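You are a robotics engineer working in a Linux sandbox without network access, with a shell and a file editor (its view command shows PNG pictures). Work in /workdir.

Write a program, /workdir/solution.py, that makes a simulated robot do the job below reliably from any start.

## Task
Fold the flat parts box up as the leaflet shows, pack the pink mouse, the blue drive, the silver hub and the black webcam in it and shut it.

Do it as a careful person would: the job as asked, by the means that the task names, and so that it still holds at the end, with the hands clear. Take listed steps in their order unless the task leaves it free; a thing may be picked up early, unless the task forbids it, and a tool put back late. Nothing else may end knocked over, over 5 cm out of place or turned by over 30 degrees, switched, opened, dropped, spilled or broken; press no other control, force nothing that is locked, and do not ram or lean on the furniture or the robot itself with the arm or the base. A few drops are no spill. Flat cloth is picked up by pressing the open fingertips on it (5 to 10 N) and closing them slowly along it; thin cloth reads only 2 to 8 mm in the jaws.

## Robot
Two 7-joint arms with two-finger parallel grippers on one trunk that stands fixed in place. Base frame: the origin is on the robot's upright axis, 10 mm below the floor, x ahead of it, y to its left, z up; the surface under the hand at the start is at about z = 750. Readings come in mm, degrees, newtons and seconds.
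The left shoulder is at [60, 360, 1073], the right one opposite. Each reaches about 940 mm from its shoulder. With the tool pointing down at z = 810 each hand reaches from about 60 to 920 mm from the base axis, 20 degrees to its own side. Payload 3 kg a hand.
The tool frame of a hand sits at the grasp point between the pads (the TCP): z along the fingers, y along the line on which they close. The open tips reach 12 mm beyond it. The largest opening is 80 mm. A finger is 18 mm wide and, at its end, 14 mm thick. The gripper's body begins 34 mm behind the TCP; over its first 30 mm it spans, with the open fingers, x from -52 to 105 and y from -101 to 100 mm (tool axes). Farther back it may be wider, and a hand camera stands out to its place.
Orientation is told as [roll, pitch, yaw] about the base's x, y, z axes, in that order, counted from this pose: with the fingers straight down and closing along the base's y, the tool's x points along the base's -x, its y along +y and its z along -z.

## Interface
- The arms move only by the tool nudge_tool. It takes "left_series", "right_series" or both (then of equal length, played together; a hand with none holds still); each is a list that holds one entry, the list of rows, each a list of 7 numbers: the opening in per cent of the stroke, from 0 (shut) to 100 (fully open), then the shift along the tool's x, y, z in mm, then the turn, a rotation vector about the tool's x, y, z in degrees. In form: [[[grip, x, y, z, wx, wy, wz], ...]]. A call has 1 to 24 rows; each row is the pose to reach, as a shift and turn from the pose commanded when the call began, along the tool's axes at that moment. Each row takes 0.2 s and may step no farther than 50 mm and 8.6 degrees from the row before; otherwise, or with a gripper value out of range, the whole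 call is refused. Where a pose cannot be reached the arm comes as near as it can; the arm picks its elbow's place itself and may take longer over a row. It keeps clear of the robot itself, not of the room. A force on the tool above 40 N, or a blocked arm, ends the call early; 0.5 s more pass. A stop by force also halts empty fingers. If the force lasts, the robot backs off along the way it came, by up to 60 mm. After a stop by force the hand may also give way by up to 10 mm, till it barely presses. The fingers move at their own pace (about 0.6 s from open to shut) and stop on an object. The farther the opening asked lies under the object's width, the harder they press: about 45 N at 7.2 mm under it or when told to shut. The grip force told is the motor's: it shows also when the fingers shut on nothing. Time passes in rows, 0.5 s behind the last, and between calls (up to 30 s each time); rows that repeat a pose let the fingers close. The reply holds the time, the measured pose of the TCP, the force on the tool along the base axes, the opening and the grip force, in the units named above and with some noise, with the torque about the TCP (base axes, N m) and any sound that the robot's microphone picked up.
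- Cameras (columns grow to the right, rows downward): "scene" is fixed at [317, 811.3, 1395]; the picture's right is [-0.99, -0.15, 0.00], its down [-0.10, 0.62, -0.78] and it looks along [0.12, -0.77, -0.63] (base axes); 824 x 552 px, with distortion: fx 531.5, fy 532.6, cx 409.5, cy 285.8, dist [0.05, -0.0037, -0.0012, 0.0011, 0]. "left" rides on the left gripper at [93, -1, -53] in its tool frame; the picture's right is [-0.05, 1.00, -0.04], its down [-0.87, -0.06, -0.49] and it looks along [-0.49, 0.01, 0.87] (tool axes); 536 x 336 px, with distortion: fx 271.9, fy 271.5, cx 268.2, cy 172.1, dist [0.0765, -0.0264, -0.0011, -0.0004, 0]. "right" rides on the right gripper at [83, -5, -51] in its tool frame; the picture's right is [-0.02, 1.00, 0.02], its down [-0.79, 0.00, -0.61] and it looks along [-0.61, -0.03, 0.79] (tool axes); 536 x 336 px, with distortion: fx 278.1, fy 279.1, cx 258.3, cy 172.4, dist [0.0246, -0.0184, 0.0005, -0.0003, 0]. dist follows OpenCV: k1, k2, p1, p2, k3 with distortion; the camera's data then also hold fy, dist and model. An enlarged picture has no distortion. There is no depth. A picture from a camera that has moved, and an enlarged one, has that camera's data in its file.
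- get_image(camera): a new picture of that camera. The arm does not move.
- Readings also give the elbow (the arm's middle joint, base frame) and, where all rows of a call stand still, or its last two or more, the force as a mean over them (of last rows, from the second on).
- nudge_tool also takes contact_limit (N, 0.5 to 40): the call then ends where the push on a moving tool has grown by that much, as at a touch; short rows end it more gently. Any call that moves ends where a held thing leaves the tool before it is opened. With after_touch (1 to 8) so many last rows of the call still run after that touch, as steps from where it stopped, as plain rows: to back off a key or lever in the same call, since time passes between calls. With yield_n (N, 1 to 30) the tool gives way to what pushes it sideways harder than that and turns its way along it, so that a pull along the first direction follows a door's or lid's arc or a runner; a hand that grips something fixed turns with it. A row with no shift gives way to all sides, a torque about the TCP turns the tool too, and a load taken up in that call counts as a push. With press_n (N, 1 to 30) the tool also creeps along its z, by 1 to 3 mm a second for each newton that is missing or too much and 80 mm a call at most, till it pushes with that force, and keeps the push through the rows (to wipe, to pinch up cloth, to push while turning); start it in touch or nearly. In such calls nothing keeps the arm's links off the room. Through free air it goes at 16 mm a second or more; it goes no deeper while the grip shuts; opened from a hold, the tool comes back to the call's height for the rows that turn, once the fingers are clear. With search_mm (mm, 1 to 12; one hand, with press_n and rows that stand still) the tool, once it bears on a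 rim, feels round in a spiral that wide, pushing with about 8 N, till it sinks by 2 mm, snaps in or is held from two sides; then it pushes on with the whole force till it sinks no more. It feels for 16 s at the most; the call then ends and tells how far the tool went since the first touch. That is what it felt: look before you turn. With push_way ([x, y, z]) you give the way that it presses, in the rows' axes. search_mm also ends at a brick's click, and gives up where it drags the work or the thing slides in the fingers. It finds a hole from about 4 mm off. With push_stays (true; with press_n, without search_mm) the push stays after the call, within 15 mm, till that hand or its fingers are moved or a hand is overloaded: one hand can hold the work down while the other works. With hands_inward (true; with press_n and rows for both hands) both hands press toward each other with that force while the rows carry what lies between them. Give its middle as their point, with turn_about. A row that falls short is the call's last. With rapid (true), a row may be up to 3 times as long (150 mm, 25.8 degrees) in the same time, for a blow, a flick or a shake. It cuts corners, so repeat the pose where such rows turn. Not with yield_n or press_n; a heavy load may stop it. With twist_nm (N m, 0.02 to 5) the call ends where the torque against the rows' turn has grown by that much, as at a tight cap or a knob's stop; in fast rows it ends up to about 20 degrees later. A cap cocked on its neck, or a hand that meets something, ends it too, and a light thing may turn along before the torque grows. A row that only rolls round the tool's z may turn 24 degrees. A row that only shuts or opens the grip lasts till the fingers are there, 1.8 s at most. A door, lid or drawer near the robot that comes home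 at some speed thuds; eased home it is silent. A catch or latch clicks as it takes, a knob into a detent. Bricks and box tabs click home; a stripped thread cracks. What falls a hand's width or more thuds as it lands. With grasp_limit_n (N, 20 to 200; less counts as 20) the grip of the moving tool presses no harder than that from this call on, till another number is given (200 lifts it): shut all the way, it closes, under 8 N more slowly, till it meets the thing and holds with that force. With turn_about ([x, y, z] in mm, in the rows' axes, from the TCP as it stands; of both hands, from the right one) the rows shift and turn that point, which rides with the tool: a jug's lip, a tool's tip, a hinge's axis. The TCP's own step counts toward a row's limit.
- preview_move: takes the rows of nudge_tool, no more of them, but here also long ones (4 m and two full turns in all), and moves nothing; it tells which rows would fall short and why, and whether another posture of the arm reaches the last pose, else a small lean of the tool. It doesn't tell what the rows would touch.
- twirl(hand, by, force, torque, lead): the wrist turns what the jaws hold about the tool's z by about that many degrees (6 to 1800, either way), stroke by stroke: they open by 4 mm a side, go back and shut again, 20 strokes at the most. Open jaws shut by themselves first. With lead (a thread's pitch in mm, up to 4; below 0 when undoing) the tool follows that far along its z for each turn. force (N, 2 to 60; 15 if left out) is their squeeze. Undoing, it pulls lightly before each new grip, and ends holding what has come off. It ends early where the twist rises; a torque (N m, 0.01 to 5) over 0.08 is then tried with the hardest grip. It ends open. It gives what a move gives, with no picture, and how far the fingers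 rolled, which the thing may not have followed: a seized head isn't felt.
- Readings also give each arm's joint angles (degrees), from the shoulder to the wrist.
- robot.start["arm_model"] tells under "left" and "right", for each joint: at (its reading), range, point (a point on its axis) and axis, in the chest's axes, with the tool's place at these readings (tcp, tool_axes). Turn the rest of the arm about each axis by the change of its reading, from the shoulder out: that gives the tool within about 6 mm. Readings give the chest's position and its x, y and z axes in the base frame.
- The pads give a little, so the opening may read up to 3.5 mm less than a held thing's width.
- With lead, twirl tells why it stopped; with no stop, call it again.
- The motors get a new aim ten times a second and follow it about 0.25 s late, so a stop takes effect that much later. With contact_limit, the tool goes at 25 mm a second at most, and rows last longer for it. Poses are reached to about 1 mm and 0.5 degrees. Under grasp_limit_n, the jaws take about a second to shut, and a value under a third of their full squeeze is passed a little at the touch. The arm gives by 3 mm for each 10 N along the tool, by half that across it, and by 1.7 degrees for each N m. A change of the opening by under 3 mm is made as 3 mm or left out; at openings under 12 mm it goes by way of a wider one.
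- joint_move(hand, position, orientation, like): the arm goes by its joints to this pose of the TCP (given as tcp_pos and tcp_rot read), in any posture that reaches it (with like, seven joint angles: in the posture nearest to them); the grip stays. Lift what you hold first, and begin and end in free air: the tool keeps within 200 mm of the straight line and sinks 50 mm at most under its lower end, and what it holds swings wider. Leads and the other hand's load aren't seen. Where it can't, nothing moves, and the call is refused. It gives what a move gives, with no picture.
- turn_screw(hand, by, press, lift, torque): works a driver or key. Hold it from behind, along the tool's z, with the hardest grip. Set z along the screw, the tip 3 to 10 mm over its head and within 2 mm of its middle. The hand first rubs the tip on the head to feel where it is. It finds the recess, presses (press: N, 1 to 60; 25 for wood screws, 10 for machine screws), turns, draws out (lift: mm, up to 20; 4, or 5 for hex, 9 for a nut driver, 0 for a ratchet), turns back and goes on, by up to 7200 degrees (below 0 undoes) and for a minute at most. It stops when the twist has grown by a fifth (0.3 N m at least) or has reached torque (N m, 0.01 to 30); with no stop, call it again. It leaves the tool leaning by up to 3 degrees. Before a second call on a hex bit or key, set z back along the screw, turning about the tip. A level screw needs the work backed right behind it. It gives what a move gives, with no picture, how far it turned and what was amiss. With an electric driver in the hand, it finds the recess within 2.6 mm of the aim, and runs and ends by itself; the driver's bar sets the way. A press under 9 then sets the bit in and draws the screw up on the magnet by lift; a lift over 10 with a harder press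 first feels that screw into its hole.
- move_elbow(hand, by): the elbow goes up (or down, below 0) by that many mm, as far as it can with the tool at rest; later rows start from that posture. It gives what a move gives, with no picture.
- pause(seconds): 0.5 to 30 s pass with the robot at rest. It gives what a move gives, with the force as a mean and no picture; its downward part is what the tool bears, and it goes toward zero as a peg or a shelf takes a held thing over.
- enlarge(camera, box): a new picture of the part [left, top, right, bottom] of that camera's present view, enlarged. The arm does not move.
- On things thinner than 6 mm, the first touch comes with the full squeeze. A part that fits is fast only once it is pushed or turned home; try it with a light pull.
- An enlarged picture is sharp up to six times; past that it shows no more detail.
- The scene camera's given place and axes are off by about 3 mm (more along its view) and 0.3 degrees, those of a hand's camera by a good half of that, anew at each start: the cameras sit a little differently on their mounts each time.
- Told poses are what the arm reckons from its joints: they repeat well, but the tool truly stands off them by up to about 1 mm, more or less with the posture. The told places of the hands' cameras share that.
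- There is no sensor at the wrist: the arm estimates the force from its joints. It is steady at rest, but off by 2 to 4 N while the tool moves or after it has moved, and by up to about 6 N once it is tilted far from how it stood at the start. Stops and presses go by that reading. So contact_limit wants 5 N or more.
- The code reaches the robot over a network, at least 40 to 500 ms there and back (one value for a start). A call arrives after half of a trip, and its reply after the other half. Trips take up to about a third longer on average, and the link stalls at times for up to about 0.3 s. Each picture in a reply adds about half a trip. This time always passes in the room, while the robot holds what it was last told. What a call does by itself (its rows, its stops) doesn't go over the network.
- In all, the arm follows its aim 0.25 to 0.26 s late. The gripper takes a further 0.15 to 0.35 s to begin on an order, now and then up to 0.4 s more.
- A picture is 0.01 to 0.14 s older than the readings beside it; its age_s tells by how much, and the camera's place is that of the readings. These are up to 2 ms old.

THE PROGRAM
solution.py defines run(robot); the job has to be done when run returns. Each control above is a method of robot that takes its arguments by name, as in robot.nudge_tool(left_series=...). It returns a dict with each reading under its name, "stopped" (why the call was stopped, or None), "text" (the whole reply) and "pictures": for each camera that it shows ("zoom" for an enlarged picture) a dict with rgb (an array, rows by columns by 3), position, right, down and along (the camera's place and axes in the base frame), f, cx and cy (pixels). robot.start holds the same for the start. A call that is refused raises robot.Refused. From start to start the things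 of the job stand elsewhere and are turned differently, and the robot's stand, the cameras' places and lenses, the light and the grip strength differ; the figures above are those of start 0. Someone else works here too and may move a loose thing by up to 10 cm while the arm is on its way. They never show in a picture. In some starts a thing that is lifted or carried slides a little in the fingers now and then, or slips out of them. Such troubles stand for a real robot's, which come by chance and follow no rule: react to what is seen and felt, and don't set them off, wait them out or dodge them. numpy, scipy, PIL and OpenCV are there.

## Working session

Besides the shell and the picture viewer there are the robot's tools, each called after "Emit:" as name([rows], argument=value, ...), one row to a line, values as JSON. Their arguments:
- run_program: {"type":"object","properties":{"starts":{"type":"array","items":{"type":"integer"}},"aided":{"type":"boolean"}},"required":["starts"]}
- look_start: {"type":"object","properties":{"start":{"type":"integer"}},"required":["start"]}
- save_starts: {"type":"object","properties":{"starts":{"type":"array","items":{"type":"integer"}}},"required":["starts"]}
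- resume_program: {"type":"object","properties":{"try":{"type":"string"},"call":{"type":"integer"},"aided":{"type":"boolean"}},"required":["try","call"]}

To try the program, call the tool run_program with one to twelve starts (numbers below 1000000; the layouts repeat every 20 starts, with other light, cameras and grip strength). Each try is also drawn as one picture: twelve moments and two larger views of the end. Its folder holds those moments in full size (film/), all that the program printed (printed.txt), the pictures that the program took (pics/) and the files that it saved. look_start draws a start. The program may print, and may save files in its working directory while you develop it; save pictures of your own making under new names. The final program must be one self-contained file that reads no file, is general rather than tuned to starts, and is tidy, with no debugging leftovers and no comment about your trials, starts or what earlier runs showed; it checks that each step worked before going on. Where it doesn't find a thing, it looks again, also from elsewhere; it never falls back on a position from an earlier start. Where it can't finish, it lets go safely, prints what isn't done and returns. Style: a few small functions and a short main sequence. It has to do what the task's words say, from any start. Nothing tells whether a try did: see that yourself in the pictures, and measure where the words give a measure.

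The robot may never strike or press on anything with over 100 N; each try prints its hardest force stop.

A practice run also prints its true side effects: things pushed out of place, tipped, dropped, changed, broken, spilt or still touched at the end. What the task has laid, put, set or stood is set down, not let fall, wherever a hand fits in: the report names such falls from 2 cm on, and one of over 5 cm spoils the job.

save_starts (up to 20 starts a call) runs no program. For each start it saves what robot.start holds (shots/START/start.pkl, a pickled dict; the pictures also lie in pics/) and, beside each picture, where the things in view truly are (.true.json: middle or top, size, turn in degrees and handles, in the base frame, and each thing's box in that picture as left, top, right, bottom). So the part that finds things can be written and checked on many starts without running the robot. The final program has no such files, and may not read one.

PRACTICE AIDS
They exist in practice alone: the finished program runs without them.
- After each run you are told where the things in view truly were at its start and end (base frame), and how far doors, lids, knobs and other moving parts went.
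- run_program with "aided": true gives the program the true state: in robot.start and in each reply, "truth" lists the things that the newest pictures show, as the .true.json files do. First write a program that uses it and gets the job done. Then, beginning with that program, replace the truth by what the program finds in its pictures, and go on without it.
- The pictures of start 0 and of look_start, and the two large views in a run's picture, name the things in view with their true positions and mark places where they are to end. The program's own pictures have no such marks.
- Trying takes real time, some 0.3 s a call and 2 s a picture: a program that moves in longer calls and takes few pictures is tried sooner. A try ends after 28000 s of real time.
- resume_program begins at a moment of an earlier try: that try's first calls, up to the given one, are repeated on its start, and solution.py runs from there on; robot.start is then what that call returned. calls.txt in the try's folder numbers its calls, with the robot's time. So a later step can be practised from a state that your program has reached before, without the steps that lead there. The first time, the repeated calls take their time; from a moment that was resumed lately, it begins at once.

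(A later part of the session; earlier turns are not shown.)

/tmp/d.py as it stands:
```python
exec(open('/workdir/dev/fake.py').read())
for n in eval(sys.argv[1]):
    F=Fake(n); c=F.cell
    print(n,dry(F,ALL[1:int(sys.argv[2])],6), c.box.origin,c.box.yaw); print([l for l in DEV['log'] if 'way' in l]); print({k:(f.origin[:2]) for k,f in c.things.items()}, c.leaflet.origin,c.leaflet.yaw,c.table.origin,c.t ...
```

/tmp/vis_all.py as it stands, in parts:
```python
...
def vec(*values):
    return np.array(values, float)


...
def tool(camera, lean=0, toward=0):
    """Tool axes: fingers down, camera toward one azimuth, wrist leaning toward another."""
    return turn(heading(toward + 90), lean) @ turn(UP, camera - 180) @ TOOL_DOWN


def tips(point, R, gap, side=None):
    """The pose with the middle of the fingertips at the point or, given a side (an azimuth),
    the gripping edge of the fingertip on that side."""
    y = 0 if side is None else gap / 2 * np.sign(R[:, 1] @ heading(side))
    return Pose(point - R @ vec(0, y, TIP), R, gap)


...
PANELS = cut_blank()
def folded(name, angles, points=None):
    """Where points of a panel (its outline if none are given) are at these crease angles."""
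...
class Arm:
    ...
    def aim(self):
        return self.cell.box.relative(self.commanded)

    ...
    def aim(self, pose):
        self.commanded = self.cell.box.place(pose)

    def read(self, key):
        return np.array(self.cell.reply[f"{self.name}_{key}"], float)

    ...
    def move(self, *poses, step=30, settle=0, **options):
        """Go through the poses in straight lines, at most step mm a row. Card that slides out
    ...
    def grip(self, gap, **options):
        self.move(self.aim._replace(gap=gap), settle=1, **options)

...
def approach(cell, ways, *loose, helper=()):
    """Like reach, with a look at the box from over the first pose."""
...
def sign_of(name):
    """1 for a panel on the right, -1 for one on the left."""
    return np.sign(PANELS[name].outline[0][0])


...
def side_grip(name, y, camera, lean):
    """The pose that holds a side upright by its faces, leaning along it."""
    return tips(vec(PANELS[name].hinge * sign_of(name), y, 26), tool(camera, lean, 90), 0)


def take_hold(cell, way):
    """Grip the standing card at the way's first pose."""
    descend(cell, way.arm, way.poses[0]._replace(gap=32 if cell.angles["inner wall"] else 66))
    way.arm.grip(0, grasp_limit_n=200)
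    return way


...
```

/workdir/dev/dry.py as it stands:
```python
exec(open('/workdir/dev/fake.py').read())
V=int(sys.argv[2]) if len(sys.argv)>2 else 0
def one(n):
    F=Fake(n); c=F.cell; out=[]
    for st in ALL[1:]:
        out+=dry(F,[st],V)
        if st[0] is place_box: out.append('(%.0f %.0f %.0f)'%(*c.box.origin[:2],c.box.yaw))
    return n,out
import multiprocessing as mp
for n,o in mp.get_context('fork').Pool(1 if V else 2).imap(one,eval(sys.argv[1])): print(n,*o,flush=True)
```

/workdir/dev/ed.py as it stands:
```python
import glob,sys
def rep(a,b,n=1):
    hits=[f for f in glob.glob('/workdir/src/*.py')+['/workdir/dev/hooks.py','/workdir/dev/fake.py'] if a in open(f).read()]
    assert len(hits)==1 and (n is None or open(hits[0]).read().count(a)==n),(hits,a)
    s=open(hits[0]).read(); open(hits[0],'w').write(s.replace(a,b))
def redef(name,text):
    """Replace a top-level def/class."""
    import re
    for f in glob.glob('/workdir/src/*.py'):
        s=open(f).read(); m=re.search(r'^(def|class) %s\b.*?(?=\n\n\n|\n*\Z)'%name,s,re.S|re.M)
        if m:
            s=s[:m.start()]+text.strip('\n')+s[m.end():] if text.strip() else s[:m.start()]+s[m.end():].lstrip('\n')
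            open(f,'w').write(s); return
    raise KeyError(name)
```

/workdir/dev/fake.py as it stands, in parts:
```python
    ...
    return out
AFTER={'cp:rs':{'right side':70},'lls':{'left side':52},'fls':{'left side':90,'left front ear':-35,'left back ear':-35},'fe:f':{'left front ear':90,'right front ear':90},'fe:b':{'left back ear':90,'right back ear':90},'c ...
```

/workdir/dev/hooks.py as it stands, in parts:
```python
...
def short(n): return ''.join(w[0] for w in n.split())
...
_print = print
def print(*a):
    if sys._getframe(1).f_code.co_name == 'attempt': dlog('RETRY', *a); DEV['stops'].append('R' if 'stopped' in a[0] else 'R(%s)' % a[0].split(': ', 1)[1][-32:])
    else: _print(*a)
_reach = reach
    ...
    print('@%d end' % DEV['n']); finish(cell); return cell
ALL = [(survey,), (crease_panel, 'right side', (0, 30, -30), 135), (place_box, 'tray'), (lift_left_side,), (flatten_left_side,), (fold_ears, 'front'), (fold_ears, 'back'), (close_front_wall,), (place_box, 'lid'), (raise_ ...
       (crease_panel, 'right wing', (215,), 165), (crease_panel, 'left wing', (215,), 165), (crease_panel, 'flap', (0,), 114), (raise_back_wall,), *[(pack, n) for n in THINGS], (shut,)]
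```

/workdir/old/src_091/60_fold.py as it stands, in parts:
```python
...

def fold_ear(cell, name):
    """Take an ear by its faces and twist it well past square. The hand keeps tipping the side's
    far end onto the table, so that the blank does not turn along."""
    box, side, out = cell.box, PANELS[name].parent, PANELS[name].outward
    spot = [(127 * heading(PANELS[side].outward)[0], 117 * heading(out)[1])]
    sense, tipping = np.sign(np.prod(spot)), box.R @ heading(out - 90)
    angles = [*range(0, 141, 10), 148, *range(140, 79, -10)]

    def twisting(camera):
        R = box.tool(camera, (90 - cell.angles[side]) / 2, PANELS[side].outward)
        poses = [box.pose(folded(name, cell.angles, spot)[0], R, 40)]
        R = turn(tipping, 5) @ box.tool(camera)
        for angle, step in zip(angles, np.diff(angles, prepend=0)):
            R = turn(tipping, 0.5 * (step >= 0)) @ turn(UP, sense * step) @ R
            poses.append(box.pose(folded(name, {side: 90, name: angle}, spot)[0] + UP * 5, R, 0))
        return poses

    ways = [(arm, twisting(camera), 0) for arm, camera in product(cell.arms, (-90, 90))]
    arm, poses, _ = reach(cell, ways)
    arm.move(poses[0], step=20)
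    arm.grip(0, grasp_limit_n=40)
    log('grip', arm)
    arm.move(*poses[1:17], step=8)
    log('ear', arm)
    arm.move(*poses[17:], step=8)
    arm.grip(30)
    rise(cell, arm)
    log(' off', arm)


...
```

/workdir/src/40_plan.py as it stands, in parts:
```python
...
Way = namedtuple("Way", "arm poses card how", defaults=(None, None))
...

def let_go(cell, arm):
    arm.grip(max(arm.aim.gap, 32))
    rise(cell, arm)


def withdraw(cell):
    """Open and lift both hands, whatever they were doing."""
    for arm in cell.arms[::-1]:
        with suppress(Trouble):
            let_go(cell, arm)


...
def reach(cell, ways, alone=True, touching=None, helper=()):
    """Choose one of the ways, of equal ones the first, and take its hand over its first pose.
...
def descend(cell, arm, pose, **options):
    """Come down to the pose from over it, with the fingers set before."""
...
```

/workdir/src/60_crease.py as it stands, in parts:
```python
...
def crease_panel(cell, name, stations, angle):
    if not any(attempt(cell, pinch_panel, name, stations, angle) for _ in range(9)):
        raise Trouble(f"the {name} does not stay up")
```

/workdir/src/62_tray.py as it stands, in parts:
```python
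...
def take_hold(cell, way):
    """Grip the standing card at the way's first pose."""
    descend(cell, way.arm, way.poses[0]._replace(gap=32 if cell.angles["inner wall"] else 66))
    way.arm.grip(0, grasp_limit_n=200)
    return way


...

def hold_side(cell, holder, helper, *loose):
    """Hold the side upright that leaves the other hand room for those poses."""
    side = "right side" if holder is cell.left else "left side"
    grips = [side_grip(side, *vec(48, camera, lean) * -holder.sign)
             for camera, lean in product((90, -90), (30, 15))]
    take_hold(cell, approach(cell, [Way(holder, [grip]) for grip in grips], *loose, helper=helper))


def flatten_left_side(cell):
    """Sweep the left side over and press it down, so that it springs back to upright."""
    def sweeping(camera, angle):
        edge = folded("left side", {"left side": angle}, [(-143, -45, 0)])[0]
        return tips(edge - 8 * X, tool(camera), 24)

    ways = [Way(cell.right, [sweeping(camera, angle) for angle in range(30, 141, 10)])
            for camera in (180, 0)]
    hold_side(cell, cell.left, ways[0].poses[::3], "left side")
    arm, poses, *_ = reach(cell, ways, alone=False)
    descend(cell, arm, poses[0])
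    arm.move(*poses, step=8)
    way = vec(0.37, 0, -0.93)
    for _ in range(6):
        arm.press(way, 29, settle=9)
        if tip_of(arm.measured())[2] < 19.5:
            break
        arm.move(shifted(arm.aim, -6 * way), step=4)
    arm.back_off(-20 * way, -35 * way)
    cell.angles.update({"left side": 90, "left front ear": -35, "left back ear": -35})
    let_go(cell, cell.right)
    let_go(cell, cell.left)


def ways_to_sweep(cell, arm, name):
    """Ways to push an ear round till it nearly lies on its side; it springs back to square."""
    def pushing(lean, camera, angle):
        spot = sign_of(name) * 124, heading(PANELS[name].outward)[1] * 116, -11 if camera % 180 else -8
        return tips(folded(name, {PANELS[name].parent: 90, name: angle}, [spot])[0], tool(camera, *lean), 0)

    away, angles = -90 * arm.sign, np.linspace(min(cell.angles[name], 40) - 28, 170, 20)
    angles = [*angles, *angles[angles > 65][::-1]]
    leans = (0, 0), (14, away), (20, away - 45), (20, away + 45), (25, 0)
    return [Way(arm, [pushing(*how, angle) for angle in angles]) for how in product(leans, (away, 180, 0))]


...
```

Emit:
run_program(starts=[5,13,19,6], aided=true)

```text
start 5: the program ran to its end; ended at 236 s after 143 calls; force stops 2, the hardest at 40 N; side effects: sp box right side is still touched; picture: runs/096_start5/film.png
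truly, at the start (base frame, mm): flat parts box middle [512.0, 245.0, 739.0], turned -13.0 degrees; pink mouse middle [396.0, -223.0, 754.0], turned 66.0 degrees; flat parts box inside top [512.0, 247.0, 741.0], turned -13.0 degrees; blue drive middle [602.0, -51.0, 746.0], turned 83.0 degrees; silver hub middle [564.0, -283.0, 747.0], turned -108.0 degrees; black webcam middle [495.0, -42.0, 750.0], turned -64.0 degrees; flat parts box front wall middle [489.0, 143.0, 739.0], turned to -0.0 degrees (shut 90.0, open 0.0); flat parts box wall top middle [484.0, 118.0, 739.0], turned to -0.0 degrees (shut 90.0, open 0.0); flat parts box left side middle [391.0, 272.0, 739.0], turned to -0.0 degrees (shut 90.0, open 0.0); flat parts box left front ear middle [368.0, 168.0, 739.0], turned to -0.0 degrees (shut 90.0, open 0.0); flat parts box inner wall middle [478.0, 93.0, 739.0], turned to 0.0 degrees (shut 90.0, open 0.0); flat parts box back wall middle [535.0, 347.0, 739.0], turned to -0.0 degrees (shut 90.0, open 0.0); flat parts box right side middle [633.0, 218.0, 739.0], turned to 0.0 degrees (shut 90.0, open 0.0); flat parts box right front ear middle [610.0, 114.0, 739.0], turned to -0.0 degrees (shut 90.0, open 0.0); flat parts box left back ear middle [414.0, 373.0, 739.0], turned to 0.0 degrees (shut 90.0, open 0.0); flat parts box right back ear middle [656.0, 319.0, 739.0], turned to 0.0 degrees (shut 90.0, open 0.0)
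truly, at the end (base frame, mm): flat parts box middle [532.0, 207.0, 739.0], turned -2.0 degrees; pink mouse middle [396.0, -223.0, 754.0], turned 66.0 degrees; flat parts box inside top [532.0, 208.0, 741.0], turned -2.0 degrees; blue drive middle [602.0, -51.0, 746.0], turned 83.0 degrees; silver hub middle [564.0, -283.0, 747.0], turned -108.0 degrees; black webcam middle [495.0, -42.0, 750.0], turned -64.0 degrees; flat parts box right back ear middle [636.0, 308.0, 762.0], turned to 0.0 degrees (shut 90.0, open 0.0); flat parts box right side middle [634.0, 204.0, 762.0], turned to 90.3 degrees (shut 90.0, open 0.0); flat parts box back wall middle [535.0, 311.0, 739.0], turned to 0.0 degrees (shut 90.0, open 0.0); flat parts box right lid wing middle [652.0, 410.0, 739.0], turned to 0.0 degrees (shut 90.0, open 0.0); flat parts box right front ear middle [631.0, 97.0, 762.0], turned to -0.0 degrees (shut 90.0, open 0.0); flat parts box lid middle [538.0, 410.0, 739.0], turned to -0.0 degrees (shut 90.0, open 0.0); flat parts box front wall middle [529.0, 102.0, 739.0], turned to 0.0 degrees (shut 90.0, open 0.0); flat parts box wall top middle [529.0, 77.0, 739.0], turned to 0.0 degrees (shut 90.0, open 0.0); flat parts box left back ear middle [411.0, 314.0, 739.0], turned to 0.2 degrees (shut 90.0, open 0.0); flat parts box left side middle [408.0, 210.0, 739.0], turned to 0.2 degrees (shut 90.0, open 0.0)
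truly, parts that move: flat parts box front wall turns from 90 (shut) to 0 (open) degrees: -0 at the start, -0 to 0.1 on the way, 0 at the end; flat parts box wall top turns from 90 (shut) to 0 (open) degrees: -0 at the start, -0 to -0 on the way, 0 at the end; flat parts box left side turns from 90 (shut) to 0 (open) degrees: -0 at the start, -0 to 0.2 on the way, 0.2 at the end; flat parts box left front ear turns from 90 (shut) to 0 (open) degrees: -0 at the start, -0 to -0 on the way, 0 at the end; flat parts box inner wall turns from 90 (shut) to 0 (open) degrees: 0 at the start, 0 to 0 on the way, 0 at the end; flat parts box back wall turns from 90 (shut) to 0 (open) degrees: -0 at the start, -0 to -0 on the way, 0 at the end; flat parts box right side turns from 90 (shut) to 0 (open) degrees: 0 at the start, 0 to 116.2 on the way, 90.3 at the end; flat parts box right front ear turns from 90 (shut) to 0 (open) degrees: -0 at the start, -0 to -0 on the way, -0 at the end
@0 survey  
@27 crease_panel rs rs=65 e1:0,1:15,2:29,0:28,2:65 #87 roll_edge 40 N  R 
@125 place_box t e1 
@135 lift_left_si rs=90 e0 #143 take_hold 40 N  FAIL the left arm stopped in row 2 (left hand): the force on the tool passe
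@143 end

start 13: the program ran to its end; ended at 359 s after 186 calls; force stops 1, the hardest at 48 N; side effects: sp box right side is still touched; sp box left front ear is still touched; picture: runs/096_start13/film.png
truly, at the start (base frame, mm): flat parts box middle [526.0, 209.0, 736.0], turned 0.0 degrees; pink mouse middle [547.0, -215.0, 749.0], turned -137.0 degrees; flat parts box inside top [526.0, 211.0, 737.0], turned 0.0 degrees; blue drive middle [591.0, -72.0, 743.0], turned 83.0 degrees; silver hub middle [462.0, -30.0, 743.0], turned -172.0 degrees; black webcam middle [462.0, -137.0, 747.0], turned 110.0 degrees; flat parts box right back ear middle [650.0, 312.0, 736.0], turned to 0.0 degrees (shut 90.0, open 0.0); flat parts box right side middle [650.0, 209.0, 736.0], turned to 0.0 degrees (shut 90.0, open 0.0); box leaflet middle [861.0, 247.0, 867.0], turned -88.0 degrees; flat parts box back wall middle [527.0, 314.0, 736.0], turned to -0.0 degrees (shut 90.0, open 0.0); flat parts box right lid wing middle [641.0, 415.0, 736.0], turned to 0.0 degrees (shut 90.0, open 0.0); flat parts box lid middle [527.0, 413.0, 736.0], turned to 0.0 degrees (shut 90.0, open 0.0); flat parts box right front ear middle [649.0, 102.0, 736.0], turned to -0.0 degrees (shut 90.0, open 0.0); flat parts box front wall middle [525.0, 105.0, 736.0], turned to -0.0 degrees (shut 90.0, open 0.0); flat parts box wall top middle [525.0, 79.0, 736.0], turned to -0.0 degrees (shut 90.0, open 0.0); flat parts box left back ear middle [403.0, 314.0, 736.0], turned to 0.0 degrees (shut 90.0, open 0.0)
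truly, at the end (base frame, mm): flat parts box middle [550.0, 214.0, 741.0], turned 1.0 degrees; flat parts box inside top [550.0, 215.0, 742.0], turned 1.0 degrees; blue drive middle [591.0, -72.0, 743.0], turned 83.0 degrees; flat parts box left front ear middle [469.0, 109.0, 759.0], turned to 23.0 degrees (shut 90.0, open 0.0); flat parts box right back ear middle [649.0, 319.0, 760.0], turned to -0.0 degrees (shut 90.0, open 0.0); flat parts box right side middle [650.0, 216.0, 765.0], turned to 92.0 degrees (shut 90.0, open 0.0); flat parts box front wall middle [551.0, 110.0, 741.0], turned to -10.9 degrees (shut 90.0, open 0.0); flat parts box wall top middle [551.0, 84.0, 737.0], turned to 3.9 degrees (shut 90.0, open 0.0); flat parts box inner wall middle [551.0, 59.0, 737.0], turned to 4.8 degrees (shut 90.0, open 0.0); flat parts box left side middle [458.0, 213.0, 760.0], turned to 116.8 degrees (shut 90.0, open 0.0); flat parts box back wall middle [548.0, 318.0, 737.0], turned to 1.1 degrees (shut 90.0, open 0.0); flat parts box right front ear middle [622.0, 136.0, 766.0], turned to 86.7 degrees (shut 90.0, open 0.0); flat parts box right lid wing middle [661.0, 421.0, 738.0], turned to 1.4 degrees (shut 90.0, open 0.0); flat parts box lid middle [547.0, 417.0, 737.0], turned to 1.0 degrees (shut 90.0, open 0.0); box leaflet middle [861.0, 247.0, 867.0], turned -88.0 degrees; flat parts box left back ear middle [444.0, 313.0, 763.0], turned to -33.9 degrees (shut 90.0, open 0.0)
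truly, parts that move: flat parts box right back ear turns from 90 (shut) to 0 (open) degrees: 0 at the start, -0.1 to 0 on the way, -0 at the end; flat parts box right side turns from 90 (shut) to 0 (open) degrees: 0 at the start, 0 to 129.6 on the way, 92 at the end; flat parts box back wall turns from 90 (shut) to 0 (open) degrees: -0 at the start, -0.1 to 2.6 on the way, 1.1 at the end; flat parts box right lid wing turns from 90 (shut) to 0 (open) degrees: 0 at the start, 0 to 1.4 on the way, 1.4 at the end; flat parts box lid turns from 90 (shut) to 0 (open) degrees: 0 at the start, 0 to 11.8 on the way, 1 at the end; flat parts box right front ear turns from 90 (shut) to 0 (open) degrees: -0 at the start, -0 to 144.4 on the way, 86.7 at the end; flat parts box front wall turns from 90 (shut) to 0 (open) degrees: -0 at the start, -11.3 to 0.2 on the way, -10.9 at the end; flat parts box wall top turns from 90 (shut) to 0 (open) degrees: -0 at the start, -0 to 3.9 on the way, 3.9 at the end
@0 survey  
@27 crease_panel rs rs=72 e1:0,1:15,2:31,1:72 
@108 place_box t e1 
@118 lift_left_si ls=46 e1 
@139 flatten_left lbe=-34 lfe=-33 ls=93 e1 
@163 fold_ears f fw=-11 iw=5 lfe=23 ls=118 rfe=87 rs=92 wt=4 e1 #186 fold_ears 48 N  FAIL the right arm stopped in row 15 (right hand): the force on the tool pa
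@186 end

start 19: the program ran to its end; ended at 329 s after 205 calls; force stops 2, the hardest at 51 N; side effects: sp box right side is still touched; sp box left front ear is still touched; picture: runs/096_start19/film.png
truly, at the start (base frame, mm): flat parts box middle [489.0, 233.0, 746.0], turned -5.0 degrees; pink mouse middle [491.0, -108.0, 761.0], turned -3.0 degrees; flat parts box inside top [489.0, 235.0, 748.0], turned -5.0 degrees; blue drive middle [434.0, 4.0, 753.0], turned -40.0 degrees; silver hub middle [394.0, -79.0, 753.0], turned -39.0 degrees; black webcam middle [662.0, -43.0, 758.0], turned -126.0 degrees; flat parts box back wall middle [498.0, 337.0, 746.0], turned to -0.0 degrees (shut 90.0, open 0.0); flat parts box front wall middle [480.0, 129.0, 746.0], turned to -0.0 degrees (shut 90.0, open 0.0); flat parts box left side middle [365.0, 244.0, 746.0], turned to 0.0 degrees (shut 90.0, open 0.0); flat parts box right side middle [613.0, 222.0, 746.0], turned to 0.0 degrees (shut 90.0, open 0.0); flat parts box wall top middle [477.0, 104.0, 746.0], turned to -0.0 degrees (shut 90.0, open 0.0); flat parts box left back ear middle [375.0, 348.0, 746.0], turned to 0.0 degrees (shut 90.0, open 0.0); flat parts box inner wall middle [475.0, 78.0, 746.0], turned to 0.0 degrees (shut 90.0, open 0.0); flat parts box left front ear middle [356.0, 138.0, 746.0], turned to -0.0 degrees (shut 90.0, open 0.0); flat parts box right back ear middle [622.0, 325.0, 746.0], turned to 0.0 degrees (shut 90.0, open 0.0); flat parts box right front ear middle [603.0, 116.0, 746.0], turned to -0.0 degrees (shut 90.0, open 0.0)
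truly, at the end (base frame, mm): flat parts box middle [513.0, 266.0, 751.0], turned -1.0 degrees; pink mouse middle [491.0, -108.0, 761.0], turned -3.0 degrees; flat parts box inside top [513.0, 268.0, 752.0], turned -1.0 degrees; silver hub middle [394.0, -79.0, 753.0], turned -39.0 degrees; black webcam middle [662.0, -43.0, 758.0], turned -126.0 degrees; flat parts box left front ear middle [429.0, 164.0, 770.0], turned to 23.4 degrees (shut 90.0, open 0.0); flat parts box right back ear middle [615.0, 368.0, 770.0], turned to 0.0 degrees (shut 90.0, open 0.0); flat parts box right side middle [613.0, 265.0, 774.0], turned to 92.0 degrees (shut 90.0, open 0.0); flat parts box front wall middle [511.0, 162.0, 751.0], turned to -10.8 degrees (shut 90.0, open 0.0); flat parts box wall top middle [510.0, 136.0, 748.0], turned to 3.6 degrees (shut 90.0, open 0.0); flat parts box inner wall middle [510.0, 111.0, 747.0], turned to 4.8 degrees (shut 90.0, open 0.0); flat parts box left side middle [421.0, 268.0, 771.0], turned to 116.1 degrees (shut 90.0, open 0.0); flat parts box back wall middle [515.0, 370.0, 747.0], turned to 2.2 degrees (shut 90.0, open 0.0); flat parts box right front ear middle [583.0, 186.0, 776.0], turned to 86.9 degrees (shut 90.0, open 0.0); flat parts box right lid wing middle [631.0, 470.0, 749.0], turned to 1.4 degrees (shut 90.0, open 0.0); flat parts box lid middle [517.0, 469.0, 747.0], turned to 0.2 degrees (shut 90.0, open 0.0)
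truly, parts that move: flat parts box back wall turns from 90 (shut) to 0 (open) degrees: -0 at the start, -0 to 2.7 on the way, 2.2 at the end; flat parts box front wall turns from 90 (shut) to 0 (open) degrees: -0 at the start, -10.8 to 0.1 on the way, -10.8 at the end; flat parts box left side turns from 90 (shut) to 0 (open) degrees: 0 at the start, 0 to 160.3 on the way, 116.1 at the end; flat parts box right side turns from 90 (shut) to 0 (open) degrees: 0 at the start, 0 to 114.2 on the way, 92 at the end; flat parts box wall top turns from 90 (shut) to 0 (open) degrees: -0 at the start, -0 to 3.6 on the way, 3.6 at the end; flat parts box left back ear turns from 90 (shut) to 0 (open) degrees: 0 at the start, -71.6 to 3.3 on the way, -34.6 at the end; flat parts box inner wall turns from 90 (shut) to 0 (open) degrees: 0 at the start, 0 to 4.8 on the way, 4.8 at the end; flat parts box left front ear turns from 90 (shut) to 0 (open) degrees: -0 at the start, -67.9 to 23.4 on the way, 23.4 at the end
@0 survey  
@27 crease_panel rs rs=62 e1:0,1:13,1:30,1:40,0:62 #87 roll_edge 45 N  R 
@124 place_box t e0 
@134 lift_left_si ls=46 e1 
@156 flatten_left lbe=-35 lfe=-34 ls=92 e1 
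@181 fold_ears f fw=-11 iw=5 lfe=23 ls=116 rfe=87 rs=92 wt=4 e1 #205 fold_ears 51 N  FAIL the right arm stopped in row 15 (right hand): the force on the tool pa
@205 end

start 6: the program ran to its end; ended at 473 s after 263 calls; force stops 2, the hardest at 49 N; side effects: sp box right side is still touched; sp box left front ear is still touched; picture: runs/096_start6/film.png
truly, at the start (base frame, mm): flat parts box middle [587.0, 218.0, 747.0], turned -11.0 degrees; pink mouse middle [399.0, -247.0, 760.0], turned 4.0 degrees; flat parts box inside top [587.0, 219.0, 749.0], turned -11.0 degrees; blue drive middle [555.0, -117.0, 754.0], turned -115.0 degrees; silver hub middle [470.0, -36.0, 755.0], turned -119.0 degrees; black webcam middle [652.0, -151.0, 759.0], turned -47.0 degrees; flat parts box back wall middle [608.0, 320.0, 747.0], turned to -0.0 degrees (shut 90.0, open 0.0); flat parts box right side middle [709.0, 193.0, 747.0], turned to 0.0 degrees (shut 90.0, open 0.0); flat parts box front wall middle [567.0, 115.0, 747.0], turned to -0.0 degrees (shut 90.0, open 0.0); flat parts box left side middle [465.0, 242.0, 747.0], turned to 0.0 degrees (shut 90.0, open 0.0); flat parts box right back ear middle [729.0, 295.0, 747.0], turned to 0.0 degrees (shut 90.0, open 0.0); flat parts box wall top middle [561.0, 90.0, 747.0], turned to -0.0 degrees (shut 90.0, open 0.0); flat parts box left back ear middle [486.0, 344.0, 747.0], turned to 0.0 degrees (shut 90.0, open 0.0); flat parts box right front ear middle [688.0, 89.0, 747.0], turned to -0.0 degrees (shut 90.0, open 0.0); flat parts box inner wall middle [556.0, 65.0, 747.0], turned to 0.0 degrees (shut 90.0, open 0.0); flat parts box left front ear middle [444.0, 138.0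, 747.0], turned to -0.0 degrees (shut 90.0, open 0.0)
truly, at the end (base frame, mm): flat parts box middle [551.0, 231.0, 753.0], turned 0.0 degrees; flat parts box inside top [550.0, 233.0, 754.0], turned 0.0 degrees; flat parts box left front ear middle [469.0, 126.0, 770.0], turned to 19.8 degrees (shut 90.0, open 0.0); flat parts box right back ear middle [651.0, 336.0, 773.0], turned to -0.8 degrees (shut 90.0, open 0.0); flat parts box right side middle [651.0, 232.0, 777.0], turned to 92.0 degrees (shut 90.0, open 0.0); flat parts box front wall middle [551.0, 127.0, 753.0], turned to -10.4 degrees (shut 90.0, open 0.0); flat parts box wall top middle [552.0, 101.0, 749.0], turned to 3.4 degrees (shut 90.0, open 0.0); flat parts box inner wall middle [552.0, 76.0, 749.0], turned to 4.8 degrees (shut 90.0, open 0.0); flat parts box left side middle [460.0, 231.0, 771.0], turned to 120.0 degrees (shut 90.0, open 0.0); flat parts box back wall middle [550.0, 335.0, 749.0], turned to 2.0 degrees (shut 90.0, open 0.0); flat parts box right front ear middle [623.0, 153.0, 778.0], turned to 87.0 degrees (shut 90.0, open 0.0); flat parts box right lid wing middle [663.0, 438.0, 751.0], turned to 1.4 degrees (shut 90.0, open 0.0); flat parts box lid middle [549.0, 434.0, 749.0], turned to 0.3 degrees (shut 90.0, open 0.0); flat parts box left back ear middle [446.0, 330.0, 774.0], turned to -36.2 degrees (shut 90.0, open 0.0); flat parts box left lid wing middle [435.0, 436.0, 747.0], turned to 0.8 degrees (shut 90.0, open 0.0); flat parts box lid flap middle [548.0, 529.0, 749.0], turned to 1.2 degrees (shut 90.0, open 0.0)
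truly, parts that move: flat parts box back wall turns from 90 (shut) to 0 (open) degrees: -0 at the start, -0.2 to 2.6 on the way, 2 at the end; flat parts box right side turns from 90 (shut) to 0 (open) degrees: 0 at the start, 0 to 134.6 on the way, 92 at the end; flat parts box front wall turns from 90 (shut) to 0 (open) degrees: -0 at the start, -11.7 to 0.7 on the way, -10.4 at the end; flat parts box left side turns from 90 (shut) to 0 (open) degrees: 0 at the start, 0 to 160.1 on the way, 120 at the end; flat parts box right back ear turns from 90 (shut) to 0 (open) degrees: 0 at the start, -0.9 to 0.1 on the way, -0.8 at the end; flat parts box wall top turns from 90 (shut) to 0 (open) degrees: -0 at the start, -0 to 3.4 on the way, 3.4 at the end; flat parts box left back ear turns from 90 (shut) to 0 (open) degrees: 0 at the start, -71.1 to 1.4 on the way, -36.2 at the end; flat parts box right front ear turns from 90 (shut) to 0 (open) degrees: -0 at the start, -0.9 to 145.6 on the way, 87 at the end
@0 survey  
@27 crease_panel rs rs=76 e1:0,1:0,2:0,2:8,1:25,1:42,1:42,0:76 #151 roll_edge 42 N  R 
@186 place_box t e1 
@196 lift_left_si ls=46 e1 
@217 flatten_left lbe=-36 lfe=-35 ls=94 e2 
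@241 fold_ears f fw=-12 iw=6 lfe=20 ls=122 rfe=87 rs=92 wt=3 e0 #263 fold_ears 49 N  FAIL the right arm stopped in row 15 (right hand): the force on the tool pa
@263 end
```

```bash
cat /tmp/dry.txt
```

```text
Traceback (most recent call last):
  File "/workdir/dev/dry.py", line 10, in <module>
    for n,o in mp.get_context('fork').Pool(1 if V else 2).imap(one,eval(sys.argv[1])): print(n,*o,flush=True)
                                                                                       ~~~~~^^^^^^^^^^^^^^^^^
TypeError: print() got an unexpected keyword argument 'flush'
```

```bash
cd /workdir && export OMP_NUM_THREADS=1 && sed -i 's/^def print(\*a):/def print(*a, **k):/; s/else: _print(\*a)/else: _print(*a, **k)/' dev/hooks.py; (python3 dev/dry.py "range(20)" > /tmp/dry.txt 2>&1 &); sed -n '/flatten_left$/,$p' runs/096_start13/log.txt | cut -c1-130; tail -9 runs/096_start5/log.txt; grep -n "def sweep" -A28 old/src_091/*.py | cut -d- -f3- | head -70
```

```text
===== flatten_left
#140 stand_by r -62,-726,280 ln0 F-1,1,1 g36.2:0N 
#141 reach l 102,48,110 ln0 F-1,-1,0 g31.8:0N 
   way 0 of 4
#142 LOOK True {'ls': 46} 
#143 descend l 102,48,111 ln30 F-1,-2,-3 g65.8:0N 
#144 descend l 102,48,111 ln30 F-1,-2,-4 g65.8:0N 
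#145 descend l 102,48,51 ln30 F-1,-0,-1 g65.8:0N 
#146 descend l 101,48,27 ln30 F-3,0,-1 g65.8:0N 
#147 take_hold l 102,48,27 ln30 F-2,-0,1 g2.8:42N rs=90
#148 reach r -146,-45,109 ln0 F-0,-1,1 g36.2:0N 
   way 0 of 2
#149 descend r -146,-45,110 ln0 F-0,-1,1 g24.2:0N 
#150 descend r -146,-45,110 ln0 F-0,-1,1 g24.2:0N 
#151 descend r -146,-45,46 ln0 F-1,-0,2 g24.2:0N 
#152 descend r -146,-45,21 ln0 F0,-0,1 g24.2:0N 
#153 flatten_l r -79,-45,31 ln0 F-5,-1,4 g24.2:0N box+2,-2,+1.0 lbe=-1 ls=135
#154 flatten_l r -74,-44,25 ln0 F-11,-8,22 g23.9:0N box+3,-1,+1.0 lbe=-19 lfe=-19 ls=146
#155 flatten_l r -74,-44,25 ln0 F-2,-2,11 g24.0:0N box+3,-1,+1.0 lbe=-25 lfe=-25
#156 flatten_l r -71,-44,21 ln0 F-10,-8,24 g24.1:0N box+3,-1,+1.0 lbe=-41 lfe=-41 ls=153
#157 flatten_l r -71,-44,21 ln0 F-2,-2,10 g24.1:0N box+3,-1,+1.0 lbe=-51 lfe=-50
#158 flatten_l r -69,-44,17 ln0 F-10,-8,28 g24.0:0N box+3,-1,+1.0 lbe=-69 lfe=-66 ls=160
#159 flatten_l r -88,-45,56 ln0 F-1,-1,1 g24.2:0N lbe=-34 lfe=-33 ls=94
#160 let_go r -89,-45,56 ln0 F-1,-1,1 g32.2:0N 
#161 rise r -89,-46,109 ln0 F-0,-2,2 g32.2:0N 
#162 let_go l 101,48,26 ln30 F-1,-0,-2 g31.8:0N rs=72
#163 rise l 101,48,110 ln30 F-2,-2,-3 g31.8:0N 
===== fold_ears f
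#164 stand_by r -68,-725,280 ln0 F1,-1,0 g32.2:0N 
#165 reach l 101,51,129 ln15 F-3,-0,-2 g31.8:0N 
#166 reach l 101,48,111 ln0 F-2,-0,-1 g31.8:0N 
   way 0 of 4
#167 LOOK True {} 
#168 descend l 102,48,110 ln30 F-2,-0,-3 g65.8:0N 
#169 descend l 102,48,110 ln30 F-2,-0,-3 g65.8:0N 
#170 descend l 102,48,51 ln30 F-0,0,-2 g65.8:0N 
#171 descend l 101,48,26 ln30 F0,-0,-2 g65.8:0N 
#172 take_hold l 101,48,27 ln30 F0,0,-0 g2.8:43N rs=90
#173 reach r 130,-105,110 ln14 F-1,-1,0 g32.2:0N 
   way 3 of 15
#174 descend r 130,-105,110 ln14 F-0,-1,0 g0.0:32N 
#175 descend r 130,-105,110 ln14 F-0,-1,0 g0.0:32N 
#176 descend r 130,-105,50 ln14 F-0,-2,0 g0.0:31N 
#177 descend r 131,-106,24 ln14 F-1,-0,1 g0.0:32N 
#178 fold_ears r 67,-58,24 ln14 F0,-0,0 g0.0:31N rfe=144
#179 fold_ears r 72,-105,24 ln14 F0,-2,2 g0.0:32N rfe=87
#180 rise r 72,-106,110 ln14 F-0,-1,0 g0.0:32N 
#181 reach r -141,-84,110 ln0 F-1,-1,-0 g0.0:32N 
   way 0 of 15
#182 descend r -141,-84,110 ln0 F-1,-2,0 g0.0:32N 
#183 descend r -141,-84,110 ln0 F-0,-2,0 g0.0:32N 
#184 descend r -141,-84,49 ln0 F0,-1,2 g0.0:32N 
#185 descend r -141,-84,24 ln0 F-0,-2,1 g0.0:31N 
#186 fold_ears r -73,-102,26 ln2 F-13,-8,10 g0.6:0N box+17,+14,+2.6 TILT2 fw=-11 iw=5 lfe=23 ls=118 rs=92 wt=4
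   !! stopped in row 15 (right hand): 48 N 
FAIL the right arm stopped in row 15 (right hand): the force on the tool pa
   way 0 of 6
#138 LOOK True {} 
#139 descend l 102,55,110 ln10 F-0,1,0 g66.2:0N 
#140 descend l 102,55,110 ln10 F-0,1,0 g66.2:0N 
#141 descend l 101,55,51 ln10 F-0,0,2 g66.2:0N 
#142 descend l 102,54,26 ln10 F-0,0,0 g66.2:0N 
#143 take_hold l 103,54,30 ln10 F-1,-0,1 g2.2:39N box+2,-1,-0.2 rs=90
   !! stopped in row 2 (left hand): 40 N 
FAIL the left arm stopped in row 2 (left hand): the force on the tool passe
old/src_091/60_fold.py:178:    def sweeping(camera, angle):
        edge = folded("left side", {"left side": angle}, [(-143, -30, 0)])[0]
        return box.pose(edge - (8, 0, 0), box.tool(camera), 40)

    ways = [(cell.right, [sweeping(camera, angle) for angle in range(40, 141, 10)]) for camera in (180,)]
    arm, poses = reach(cell, ways, alone=False)
    arm.move(poses[0], step=20)
    for k in range(0, 11, 4):
        arm.move(*poses[k:k + 4], step=8); log('sweep', arm)
    way = box.R @ vec(0.37, 0, -0.93)
    for _ in range(6):
        arm.press(way, 29, settle=9); log('press', arm)
        if arm.measured().p[2] - TIP - box.origin[2] < 19.5: break
        arm.move(shifted(arm.aim, -6 * way), step=4)
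    arm.back_off(-way * 20, -way * 35)
    log('off', arm)
    holder.grip(30)
    rise(cell, holder)
    log('off', holder)


def raise_front_wall(cell):
    true_look(cell)
    box, ways = cell.box, []
    for how in product((90, -90), (27, 12)):
        ways.append((cell.left, [side_grip(box, *how)._replace(gap=40), *[side_grip(tipped(box, "front wall", angle), *how) for angle in range(0, 81, 10)]]))
    arm, poses = reach(cell, ways)
    arm.move(poses[0], step=20)
    arm.grip(0, grasp_limit_n=45)
```

```bash
cd /workdir && sed -n '/crease_panel/,/place_box/p' runs/096_start6/log.txt | grep -v "descend\|reach\|rise\|way" | cut -c1-90 | sed 's/roll_edge l/re/; s/lift_off l/lo/; s/bend_over l/bo/'
```

```text
===== crease_panel rs
#28 stand_by r -2,-752,280 ln0 F1,-0,-0 g80.1:0N 
#30 LOOK True {'rs': 0} 
#35 re 111,-0,2 ln2 F-2,1,5 g79.6:0N 
#36 re 111,-0,2 ln2 F-11,2,25 g79.2:0N 
#37 re 111,-0,2 ln2 F-7,1,26 g79.2:0N 
#38 re 112,-0,2 ln2 F-2,-0,25 g75.5:2N box+3,-1,+0.0
#39 re 112,-0,2 ln2 F0,2,26 g74.3:10N box+4,-0,+0.0
#40 re 112,-0,2 ln2 F2,2,27 g74.3:9N box+4,-0,+0.0
#41 re 113,-0,4 ln2 F2,-0,24 g69.9:7N box+2,-1,+0.0 rs=6
#42 re 111,-0,7 ln6 F-2,1,29 g66.8:0N box+2,-1,+0.0 rs=0
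#43 re 108,-0,10 ln12 F-2,0,26 g63.2:0N box+2,-1,+0.0
#44 re 107,-0,13 ln17 F-1,0,27 g62.6:0N box+2,-1,+0.0
#45 re 107,-0,15 ln19 F0,0,27 g62.1:0N box+2,-1,+0.0
#46 lo 109,-0,19 ln19 F2,-0,16 g76.7:0N box-2,-1,+0.0
#47 lo 107,-0,28 ln20 F1,-1,1 g78.0:0N box-5,+0,-1.0
#48 lo 108,0,36 ln20 F0,-0,1 g78.0:0N box-5,+0,-1.0
#52 LOOK True {'rs': 0} box-1,+1,-0.8
#57 re 111,0,2 ln2 F-3,-0,6 g78.0:0N box-1,+1,-0.8
#58 re 111,0,2 ln2 F-15,1,29 g77.7:0N 
#59 re 111,0,2 ln2 F-6,0,24 g77.7:0N 
#60 re 112,0,1 ln2 F-4,1,25 g75.5:4N 
#61 re 112,0,1 ln2 F-3,-0,28 g75.5:4N 
#62 re 111,0,3 ln1 F-3,0,24 g73.3:15N rs=4
#63 re 110,0,7 ln6 F-4,-1,28 g72.8:13N rs=12
#64 re 108,-0,10 ln11 F-6,2,31 g67.7:0N box+2,+0,+0.2 rs=0
#65 re 105,-0,13 ln16 F-6,-1,28 g63.9:0N box+2,+0,+0.2
#66 re 105,-0,15 ln19 F-4,-1,26 g63.6:0N box+2,+0,+0.2
#67 lo 108,-0,19 ln19 F3,-2,16 g76.2:0N box+0,+1,-0.8
#68 lo 107,0,28 ln20 F0,1,1 g77.4:0N box-1,+1,-0.8
#69 lo 107,0,36 ln20 F-0,-1,1 g80.1:0N box-1,+1,-0.8
#73 LOOK True {'rs': 0} box-0,-0,-0.7
#78 re 111,-0,2 ln2 F-2,-0,7 g79.9:0N box-0,-0,-0.7
#79 re 111,-0,2 ln2 F-11,-1,26 g79.7:0N box-0,-0,-0.7
#80 re 112,-0,2 ln2 F-5,-1,26 g77.4:2N box+2,+0,-0.7
#81 re 113,-0,2 ln2 F1,-1,25 g75.5:5N box+3,+0,-0.7
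#82 re 113,-0,1 ln2 F2,-0,26 g75.5:5N box+3,+0,-0.7
#83 re 112,-0,4 ln2 F-0,0,26 g73.6:14N box+3,+0,-0.7 rs=5
#84 re 111,-0,7 ln6 F1,-1,25 g72.9:13N box+3,+0,-0.7 rs=13
#85 re 110,-1,10 ln11 F2,-0,30 g72.1:11N box+3,+0,-0.7 rs=22
#86 re 107,-0,13 ln17 F-1,-1,26 g63.4:0N box+4,-0,+0.3 rs=8
#87 re 106,-0,15 ln19 F1,-1,26 g62.9:0N box+4,-0,+0.3
#88 lo 109,0,19 ln20 F3,-1,14 g76.3:0N box-0,-0,-0.7
#89 lo 107,0,28 ln20 F-0,-0,1 g77.9:0N box-2,+0,-0.7
#90 lo 107,0,36 ln20 F1,2,1 g77.9:0N box-2,+0,-0.7
#93 LOOK True {'rs': 8} box-1,-0,-0.7
#98 re 111,-0,3 ln0 F-2,-2,5 g78.0:0N box-1,-0,-0.7
#99 re 111,-0,3 ln0 F-6,-1,14 g78.9:2N box-1,-0,-0.7
#100 re 110,-0,3 ln0 F0,-2,11 g77.7:0N box-1,-0,-0.7
#101 re 109,-0,3 ln0 F2,-1,12 g74.1:2N box+0,-0,-0.7
#102 re 109,-0,3 ln0 F4,-1,12 g73.8:6N box+0,-0,-0.7 rs=10
#103 re 109,-0,2 ln0 F-2,-0,27 g74.0:6N box+0,-0,-0.7
#104 re 109,-0,6 ln5 F-3,0,27 g73.1:14N box+0,-0,-0.7 rs=17
#105 re 108,0,9 ln9 F-3,-1,28 g72.2:12N box+0,-0,-0.7 rs=24
#106 re 106,-0,13 ln15 F-3,-1,27 g70.7:9N box+0,-0,-0.7 rs=33
#107 re 103,-0,17 ln20 F-1,-2,28 g68.2:8N box+0,-0,-0.7 rs=44
#108 re 101,-0,20 ln25 F1,1,29 g63.4:5N box+0,-0,-0.7 rs=54
#109 lo 104,-0,23 ln26 F1,0,15 g73.4:0N box-2,+1,-0.7 rs=25
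#110 lo 103,0,33 ln26 F0,0,0 g75.1:0N box-3,+0,-0.7
#111 lo 105,-0,42 ln26 F1,1,-1 g80.1:0N box-3,+0,-0.7
#115 LOOK True {'rs': 25} 
#120 re 106,0,3 ln0 F-2,-0,5 g80.1:0N 
#121 re 106,-0,3 ln0 F-4,-1,12 g80.1:0N 
#122 re 106,-0,3 ln0 F-2,-2,13 g77.2:0N 
#123 re 105,-0,3 ln0 F1,-1,13 g75.5:3N 
#124 re 105,-0,3 ln1 F3,-0,13 g72.2:4N 
#125 re 105,-0,2 ln0 F-1,1,25 g72.4:5N 
#126 re 104,-0,6 ln5 F-2,2,27 g70.6:14N rs=35
#127 re 103,-0,9 ln10 F-0,-0,25 g68.2:8N rs=45
#128 re 100,-0,13 ln15 F0,2,27 g63.8:6N rs=56
#129 re 97,-0,16 ln21 F-0,3,26 g58.1:7N rs=69
#130 re 92,0,19 ln26 F-2,2,31 g51.0:5N rs=83
#131 lo 96,-0,22 ln26 F-0,1,14 g65.1:0N box-3,+1,-0.6 rs=56
#132 lo 101,-0,24 ln25 F-2,-1,14 g77.2:0N box-4,+1,-0.6 rs=42
#133 lo 101,0,35 ln26 F1,1,1 g77.9:0N box-4,+1,-0.6
#134 lo 101,-1,42 ln26 F1,0,-1 g77.9:0N box-4,+1,-0.6
#138 LOOK True {'rs': 42} 
#143 re 99,0,10 ln8 F0,-1,3 g78.0:0N 
#144 re 99,0,8 ln7 F-2,1,13 g78.0:0N 
#145 re 99,0,8 ln7 F1,-0,13 g77.7:0N 
#146 re 97,0,8 ln7 F-1,0,12 g73.4:0N rs=46
#147 re 96,-0,7 ln7 F0,-0,14 g70.4:0N rs=48
#148 re 94,-0,8 ln7 F-0,-0,12 g67.3:0N rs=52
#149 re 94,-0,7 ln7 F-2,0,26 g67.3:0N 
#150 re 90,-0,10 ln12 F-5,1,25 g58.8:1N rs=69
#151 re 89,0,11 ln12 F-1,-1,4 g53.2:3N rs=78
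   !! stopped in row 2 (left hand): 42 N 
RETRY pinch_panel: the left arm stopped in row 2 (left hand): the force on the tool passed
#152 let_go r 16,-754,280 ln0 F1,-1,0 g80.1:0N rs=73
#153 let_go l 89,-0,11 ln13 F-1,0,6 g53.7:4N 
#156 LOOK True {'rs': 42} 
#161 re 98,-0,10 ln8 F0,-1,3 g80.1:0N 
#162 re 98,-0,8 ln7 F-4,0,14 g80.1:0N 
#163 re 98,-0,8 ln7 F-2,0,14 g78.9:4N 
#164 re 98,-0,7 ln6 F-5,1,25 g77.5:1N 
#165 re 94,-0,10 ln12 F-8,-0,26 g68.9:2N rs=59
#166 re 91,-0,13 ln17 F-5,2,28 g65.3:1N rs=70
#167 re 87,-1,16 ln22 F-4,2,29 g57.6:0N rs=86
#168 re 84,-0,17 ln25 F-4,2,26 g51.7:0N box+2,+1,-0.5 rs=96
#169 bo 82,-0,18 ln25 F1,1,18 g48.5:0N box+2,+1,-0.5 rs=101
#170 bo 81,-0,17 ln25 F1,1,16 g45.2:0N box+2,+1,-0.5 rs=105
#171 bo 80,-0,17 ln26 F3,1,15 g41.8:0N box+2,+1,-0.5 rs=109
#172 bo 78,-0,17 ln26 F1,1,17 g38.9:0N box+2,-0,-0.5 rs=113
#173 bo 77,-0,16 ln26 F3,1,14 g36.2:1N box+2,-0,-0.5 rs=117
#174 bo 76,-0,15 ln26 F2,2,16 g33.8:1N box+2,-0,-0.5 rs=122
#175 bo 75,-0,15 ln26 F4,0,15 g31.3:1N box+2,-0,-0.5 rs=128
#176 bo 73,-0,14 ln26 F3,2,16 g28.1:2N box+2,-0,-0.5 rs=135
#177 lo 77,-0,17 ln26 F-1,-1,13 g41.8:0N rs=109
#178 lo 84,-0,20 ln25 F-3,1,15 g58.5:0N box-2,-0,-0.5 rs=86
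#179 lo 90,-1,24 ln25 F-3,-0,13 g74.8:0N box-3,-0,-0.5 rs=76
#180 lo 95,-0,25 ln25 F-4,-0,12 g79.6:0N 
#181 lo 95,-0,35 ln26 F1,-1,-0 g79.9:0N 
#182 lo 93,0,41 ln26 F0,-0,1 g79.9:0N 
#186 LOOK True {'rs': 76} 
===== place_box t
```

```bash
cd /workdir && export OMP_NUM_THREADS=1 && sleep 100; cat /tmp/dry.txt; pkill -f dev/dry.py; cat > /tmp/e.py <<'E'
exec(open('/workdir/dev/ed.py').read())
redef('hold_side','''
def hold_side(cell, holder, side, helper, *loose):
    """Hold the side upright in a way that leaves the other hand room for those poses."""
    grips = [side_grip(side, *vec(48, camera, lean) * -holder.sign)
             for camera, lean in product((90, -90), (30, 15))]
    take_hold(cell, approach(cell, [Way(holder, [grip]) for grip in grips], *loose, helper=helper))
''')
rep('hold_side(cell, cell.left, ways[0]','hold_side(cell, cell.left, "right side", ways[0]')
redef('ways_to_sweep','')
redef('fold_ears','''
def fold_ear(cell, name):
    """One hand holds the side, the other pushes the ear nearly onto it; it springs back to square."""
    def pushing(lean, camera, angle):
        spot = sign_of(name) * 124, -arm.sign * 116, -11 if camera % 180 else -8
        return tips(folded(name, {side: 90, name: angle}, [spot])[0], tool(camera, *lean), 0)

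    holder, arm = cell.arms if "front" in name else cell.arms[::-1]
    side, away = PANELS[name].parent, -90 * arm.sign
    angles = np.linspace(min(cell.angles[name], 40) - 28, 172, 20)
    leans = (0, 0), (14, away), (20, away - 45), (20, away + 45), (25, 0)
    ways = [Way(arm, [pushing(*how, angle) for angle in (*angles, *angles[angles > 65][::-1])])
            for how in product(leans, (away, 180, 0))]
    hold_side(cell, holder, side, ways[0].poses[::3])
    poses = reach(cell, ways, alone=False).poses
    descend(cell, arm, poses[0])
    arm.move(*poses, step=10)
    cell.angles[name] = 90
    withdraw(cell)
''')
rep("way.arm.grip(0, grasp_limit_n=200)","way.arm.grip(0, grasp_limit_n=45)")
rep("for _ in range(9)):","for _ in range(14)):")
rep('''    let_go(cell, cell.right)
    let_go(cell, cell.left)
''','''    withdraw(cell)
''',2)
rep('''def let_go(cell, arm):
    arm.grip(max(arm.aim.gap, 32))
''','''def let_go(cell, arm):
    if arm.aim.gap < 32:
        arm.grip(32)
''')
rep("(fold_ears, 'front'), (fold_ears, 'back'),","*[(fold_ear, f'{s} {e} ear') for e in ('front', 'back') for s in ('left', 'right')],")
rep("'fe:f':{'left front ear':90,'right front ear':90},'fe:b':{'left back ear':90,'right back ear':90},","**{'fe:'+short(n):{n:90} for n in PANELS if 'ear' in n},")
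E
python3 /tmp/e.py;  python3 dev/dry.py "[0,4,9,18,12,7,14,1]"
```

```text
0 (464 223 -5) (484 216 -17)
1 (531 152 -3) (538 165 -13)
2 (556 107 -5) (549 127 -13)
3 (533 151 -2) (540 151 -14)
4 (641 221 -12) (621 141 -12)
5 (532 205 -3) (539 152 -15)
6 (534 211 -5) (541 151 -13)
7 (482 165 2) (462 252 -6)
8 (510 148 -2) (510 168 -8)
9 (447 268 9) (434 281 -7)
0 (464 223 -5) (484 216 -17)
4 (641 221 -12) fe:rbe/hold_si!room (621 141 -12)
9 (447 268 9) fe:lfe/hold_si!room (434 281 -7)
18 (456 322 13) fe:lfe/hold_si!room fe:rbe/hold_si!room (456 255 -5)
12 (438 306 11) fe:lfe/hold_si!room (398 346 -7)
7 (482 165 2) (462 252 -6)
14 (465 147 4) (438 300 -4)
1 (531 152 -3) (538 165 -13)
```

```bash
cd /workdir && export OMP_NUM_THREADS=1 && sed -i 's/,6), c.box.origin.*$/,4))/' /tmp/d.py && python3 /tmp/d.py "[18,4]" 9
```

```text
fe:lfe/hold_si!room
  why l j4@0:-2 rm@1:14 ot@1:14 cd@2:11 | j4@1:-3 rm@1:9 ot@1:9 cd@2:11 | j4@0:-2 rm@2:42 ot@2:42 cd@2:11 dq56 th99
  why l j4@1:-4 rm@1:24 ot@1:24 cd@2:18 | j4@1:-4 rm@1:31 ot@1:31 cd@2:18 | j4@0:-2 rm@2:36 ot@2:36 cd@2:18 dq36 th99
  why l j4@0:-3 rm@1:14 ot@1:14 cd@2:8 | j4@1:-3 rm@1:9 ot@1:9 cd@2:8 | j4@0:-2 rm@2:42 ot@2:42 cd@2:8 dq56 th99
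  why l j4@1:-4 rm@1:24 ot@1:24 cd@2:18 | j4@1:-4 rm@1:31 ot@1:31 cd@2:18 | j4@0:-2 rm@2:36 ot@2:36 cd@2:18 dq36 th99
fe:rbe/hold_si!room
  why r j4@0:-90 rm@2:44 ot@2:44 cd@2:7 | j4@0:-90 rm@2:44 ot@2:44 cd@2:7 | j4@0:-90 rm@2:44 ot@2:44 cd@2:7 dq58 th99
  why r j4@0:-90 rm@2:49 ot@2:49 cd@2:12 | j4@0:-90 rm@2:49 ot@2:49 cd@2:12 | j4@0:-90 rm@2:49 ot@2:49 cd@2:12 dq41 th99
  why r j4@0:-90 rm@2:44 ot@2:44 cd@2:7 | j4@0:-90 rm@2:44 ot@2:44 cd@2:7 | j4@0:-90 rm@2:44 ot@2:44 cd@2:7 dq58 th99
  why r j4@0:-90 rm@2:49 ot@2:49 cd@2:12 | j4@0:-90 rm@2:49 ot@2:49 cd@2:12 | j4@0:-90 rm@2:49 ot@2:49 cd@2:12 dq41 th99
18 ['fe:lfe/hold_si!room', 'fe:rbe/hold_si!room']
fe:rbe/hold_si!room
  why r j4@0:-90 rm@2:48 ot@2:48 cd@2:7 | j4@0:-90 rm@2:48 ot@2:48 cd@2:7 | j4@0:-90 rm@2:48 ot@2:48 cd@2:7 dq58 th32
  why r j4@0:-90 rm@2:61 ot@2:61 cd@2:12 | j4@0:-90 rm@2:58 ot@2:58 cd@2:12 | j4@0:-90 rm@2:58 ot@2:58 cd@2:12 dq33 th50
  why r j4@0:-90 rm@2:48 ot@2:48 cd@2:7 | j4@0:-90 rm@2:48 ot@2:48 cd@2:7 | j4@0:-90 rm@2:48 ot@2:48 cd@2:7 dq350 th87
  why r j4@0:-90 rm@2:57 ot@2:57 cd@2:12 | j4@0:-90 rm@2:58 ot@2:58 cd@2:12 | j4@0:-90 rm@2:57 ot@2:57 cd@2:12 dq33 th99
4 ['fe:rbe/hold_si!room']
```

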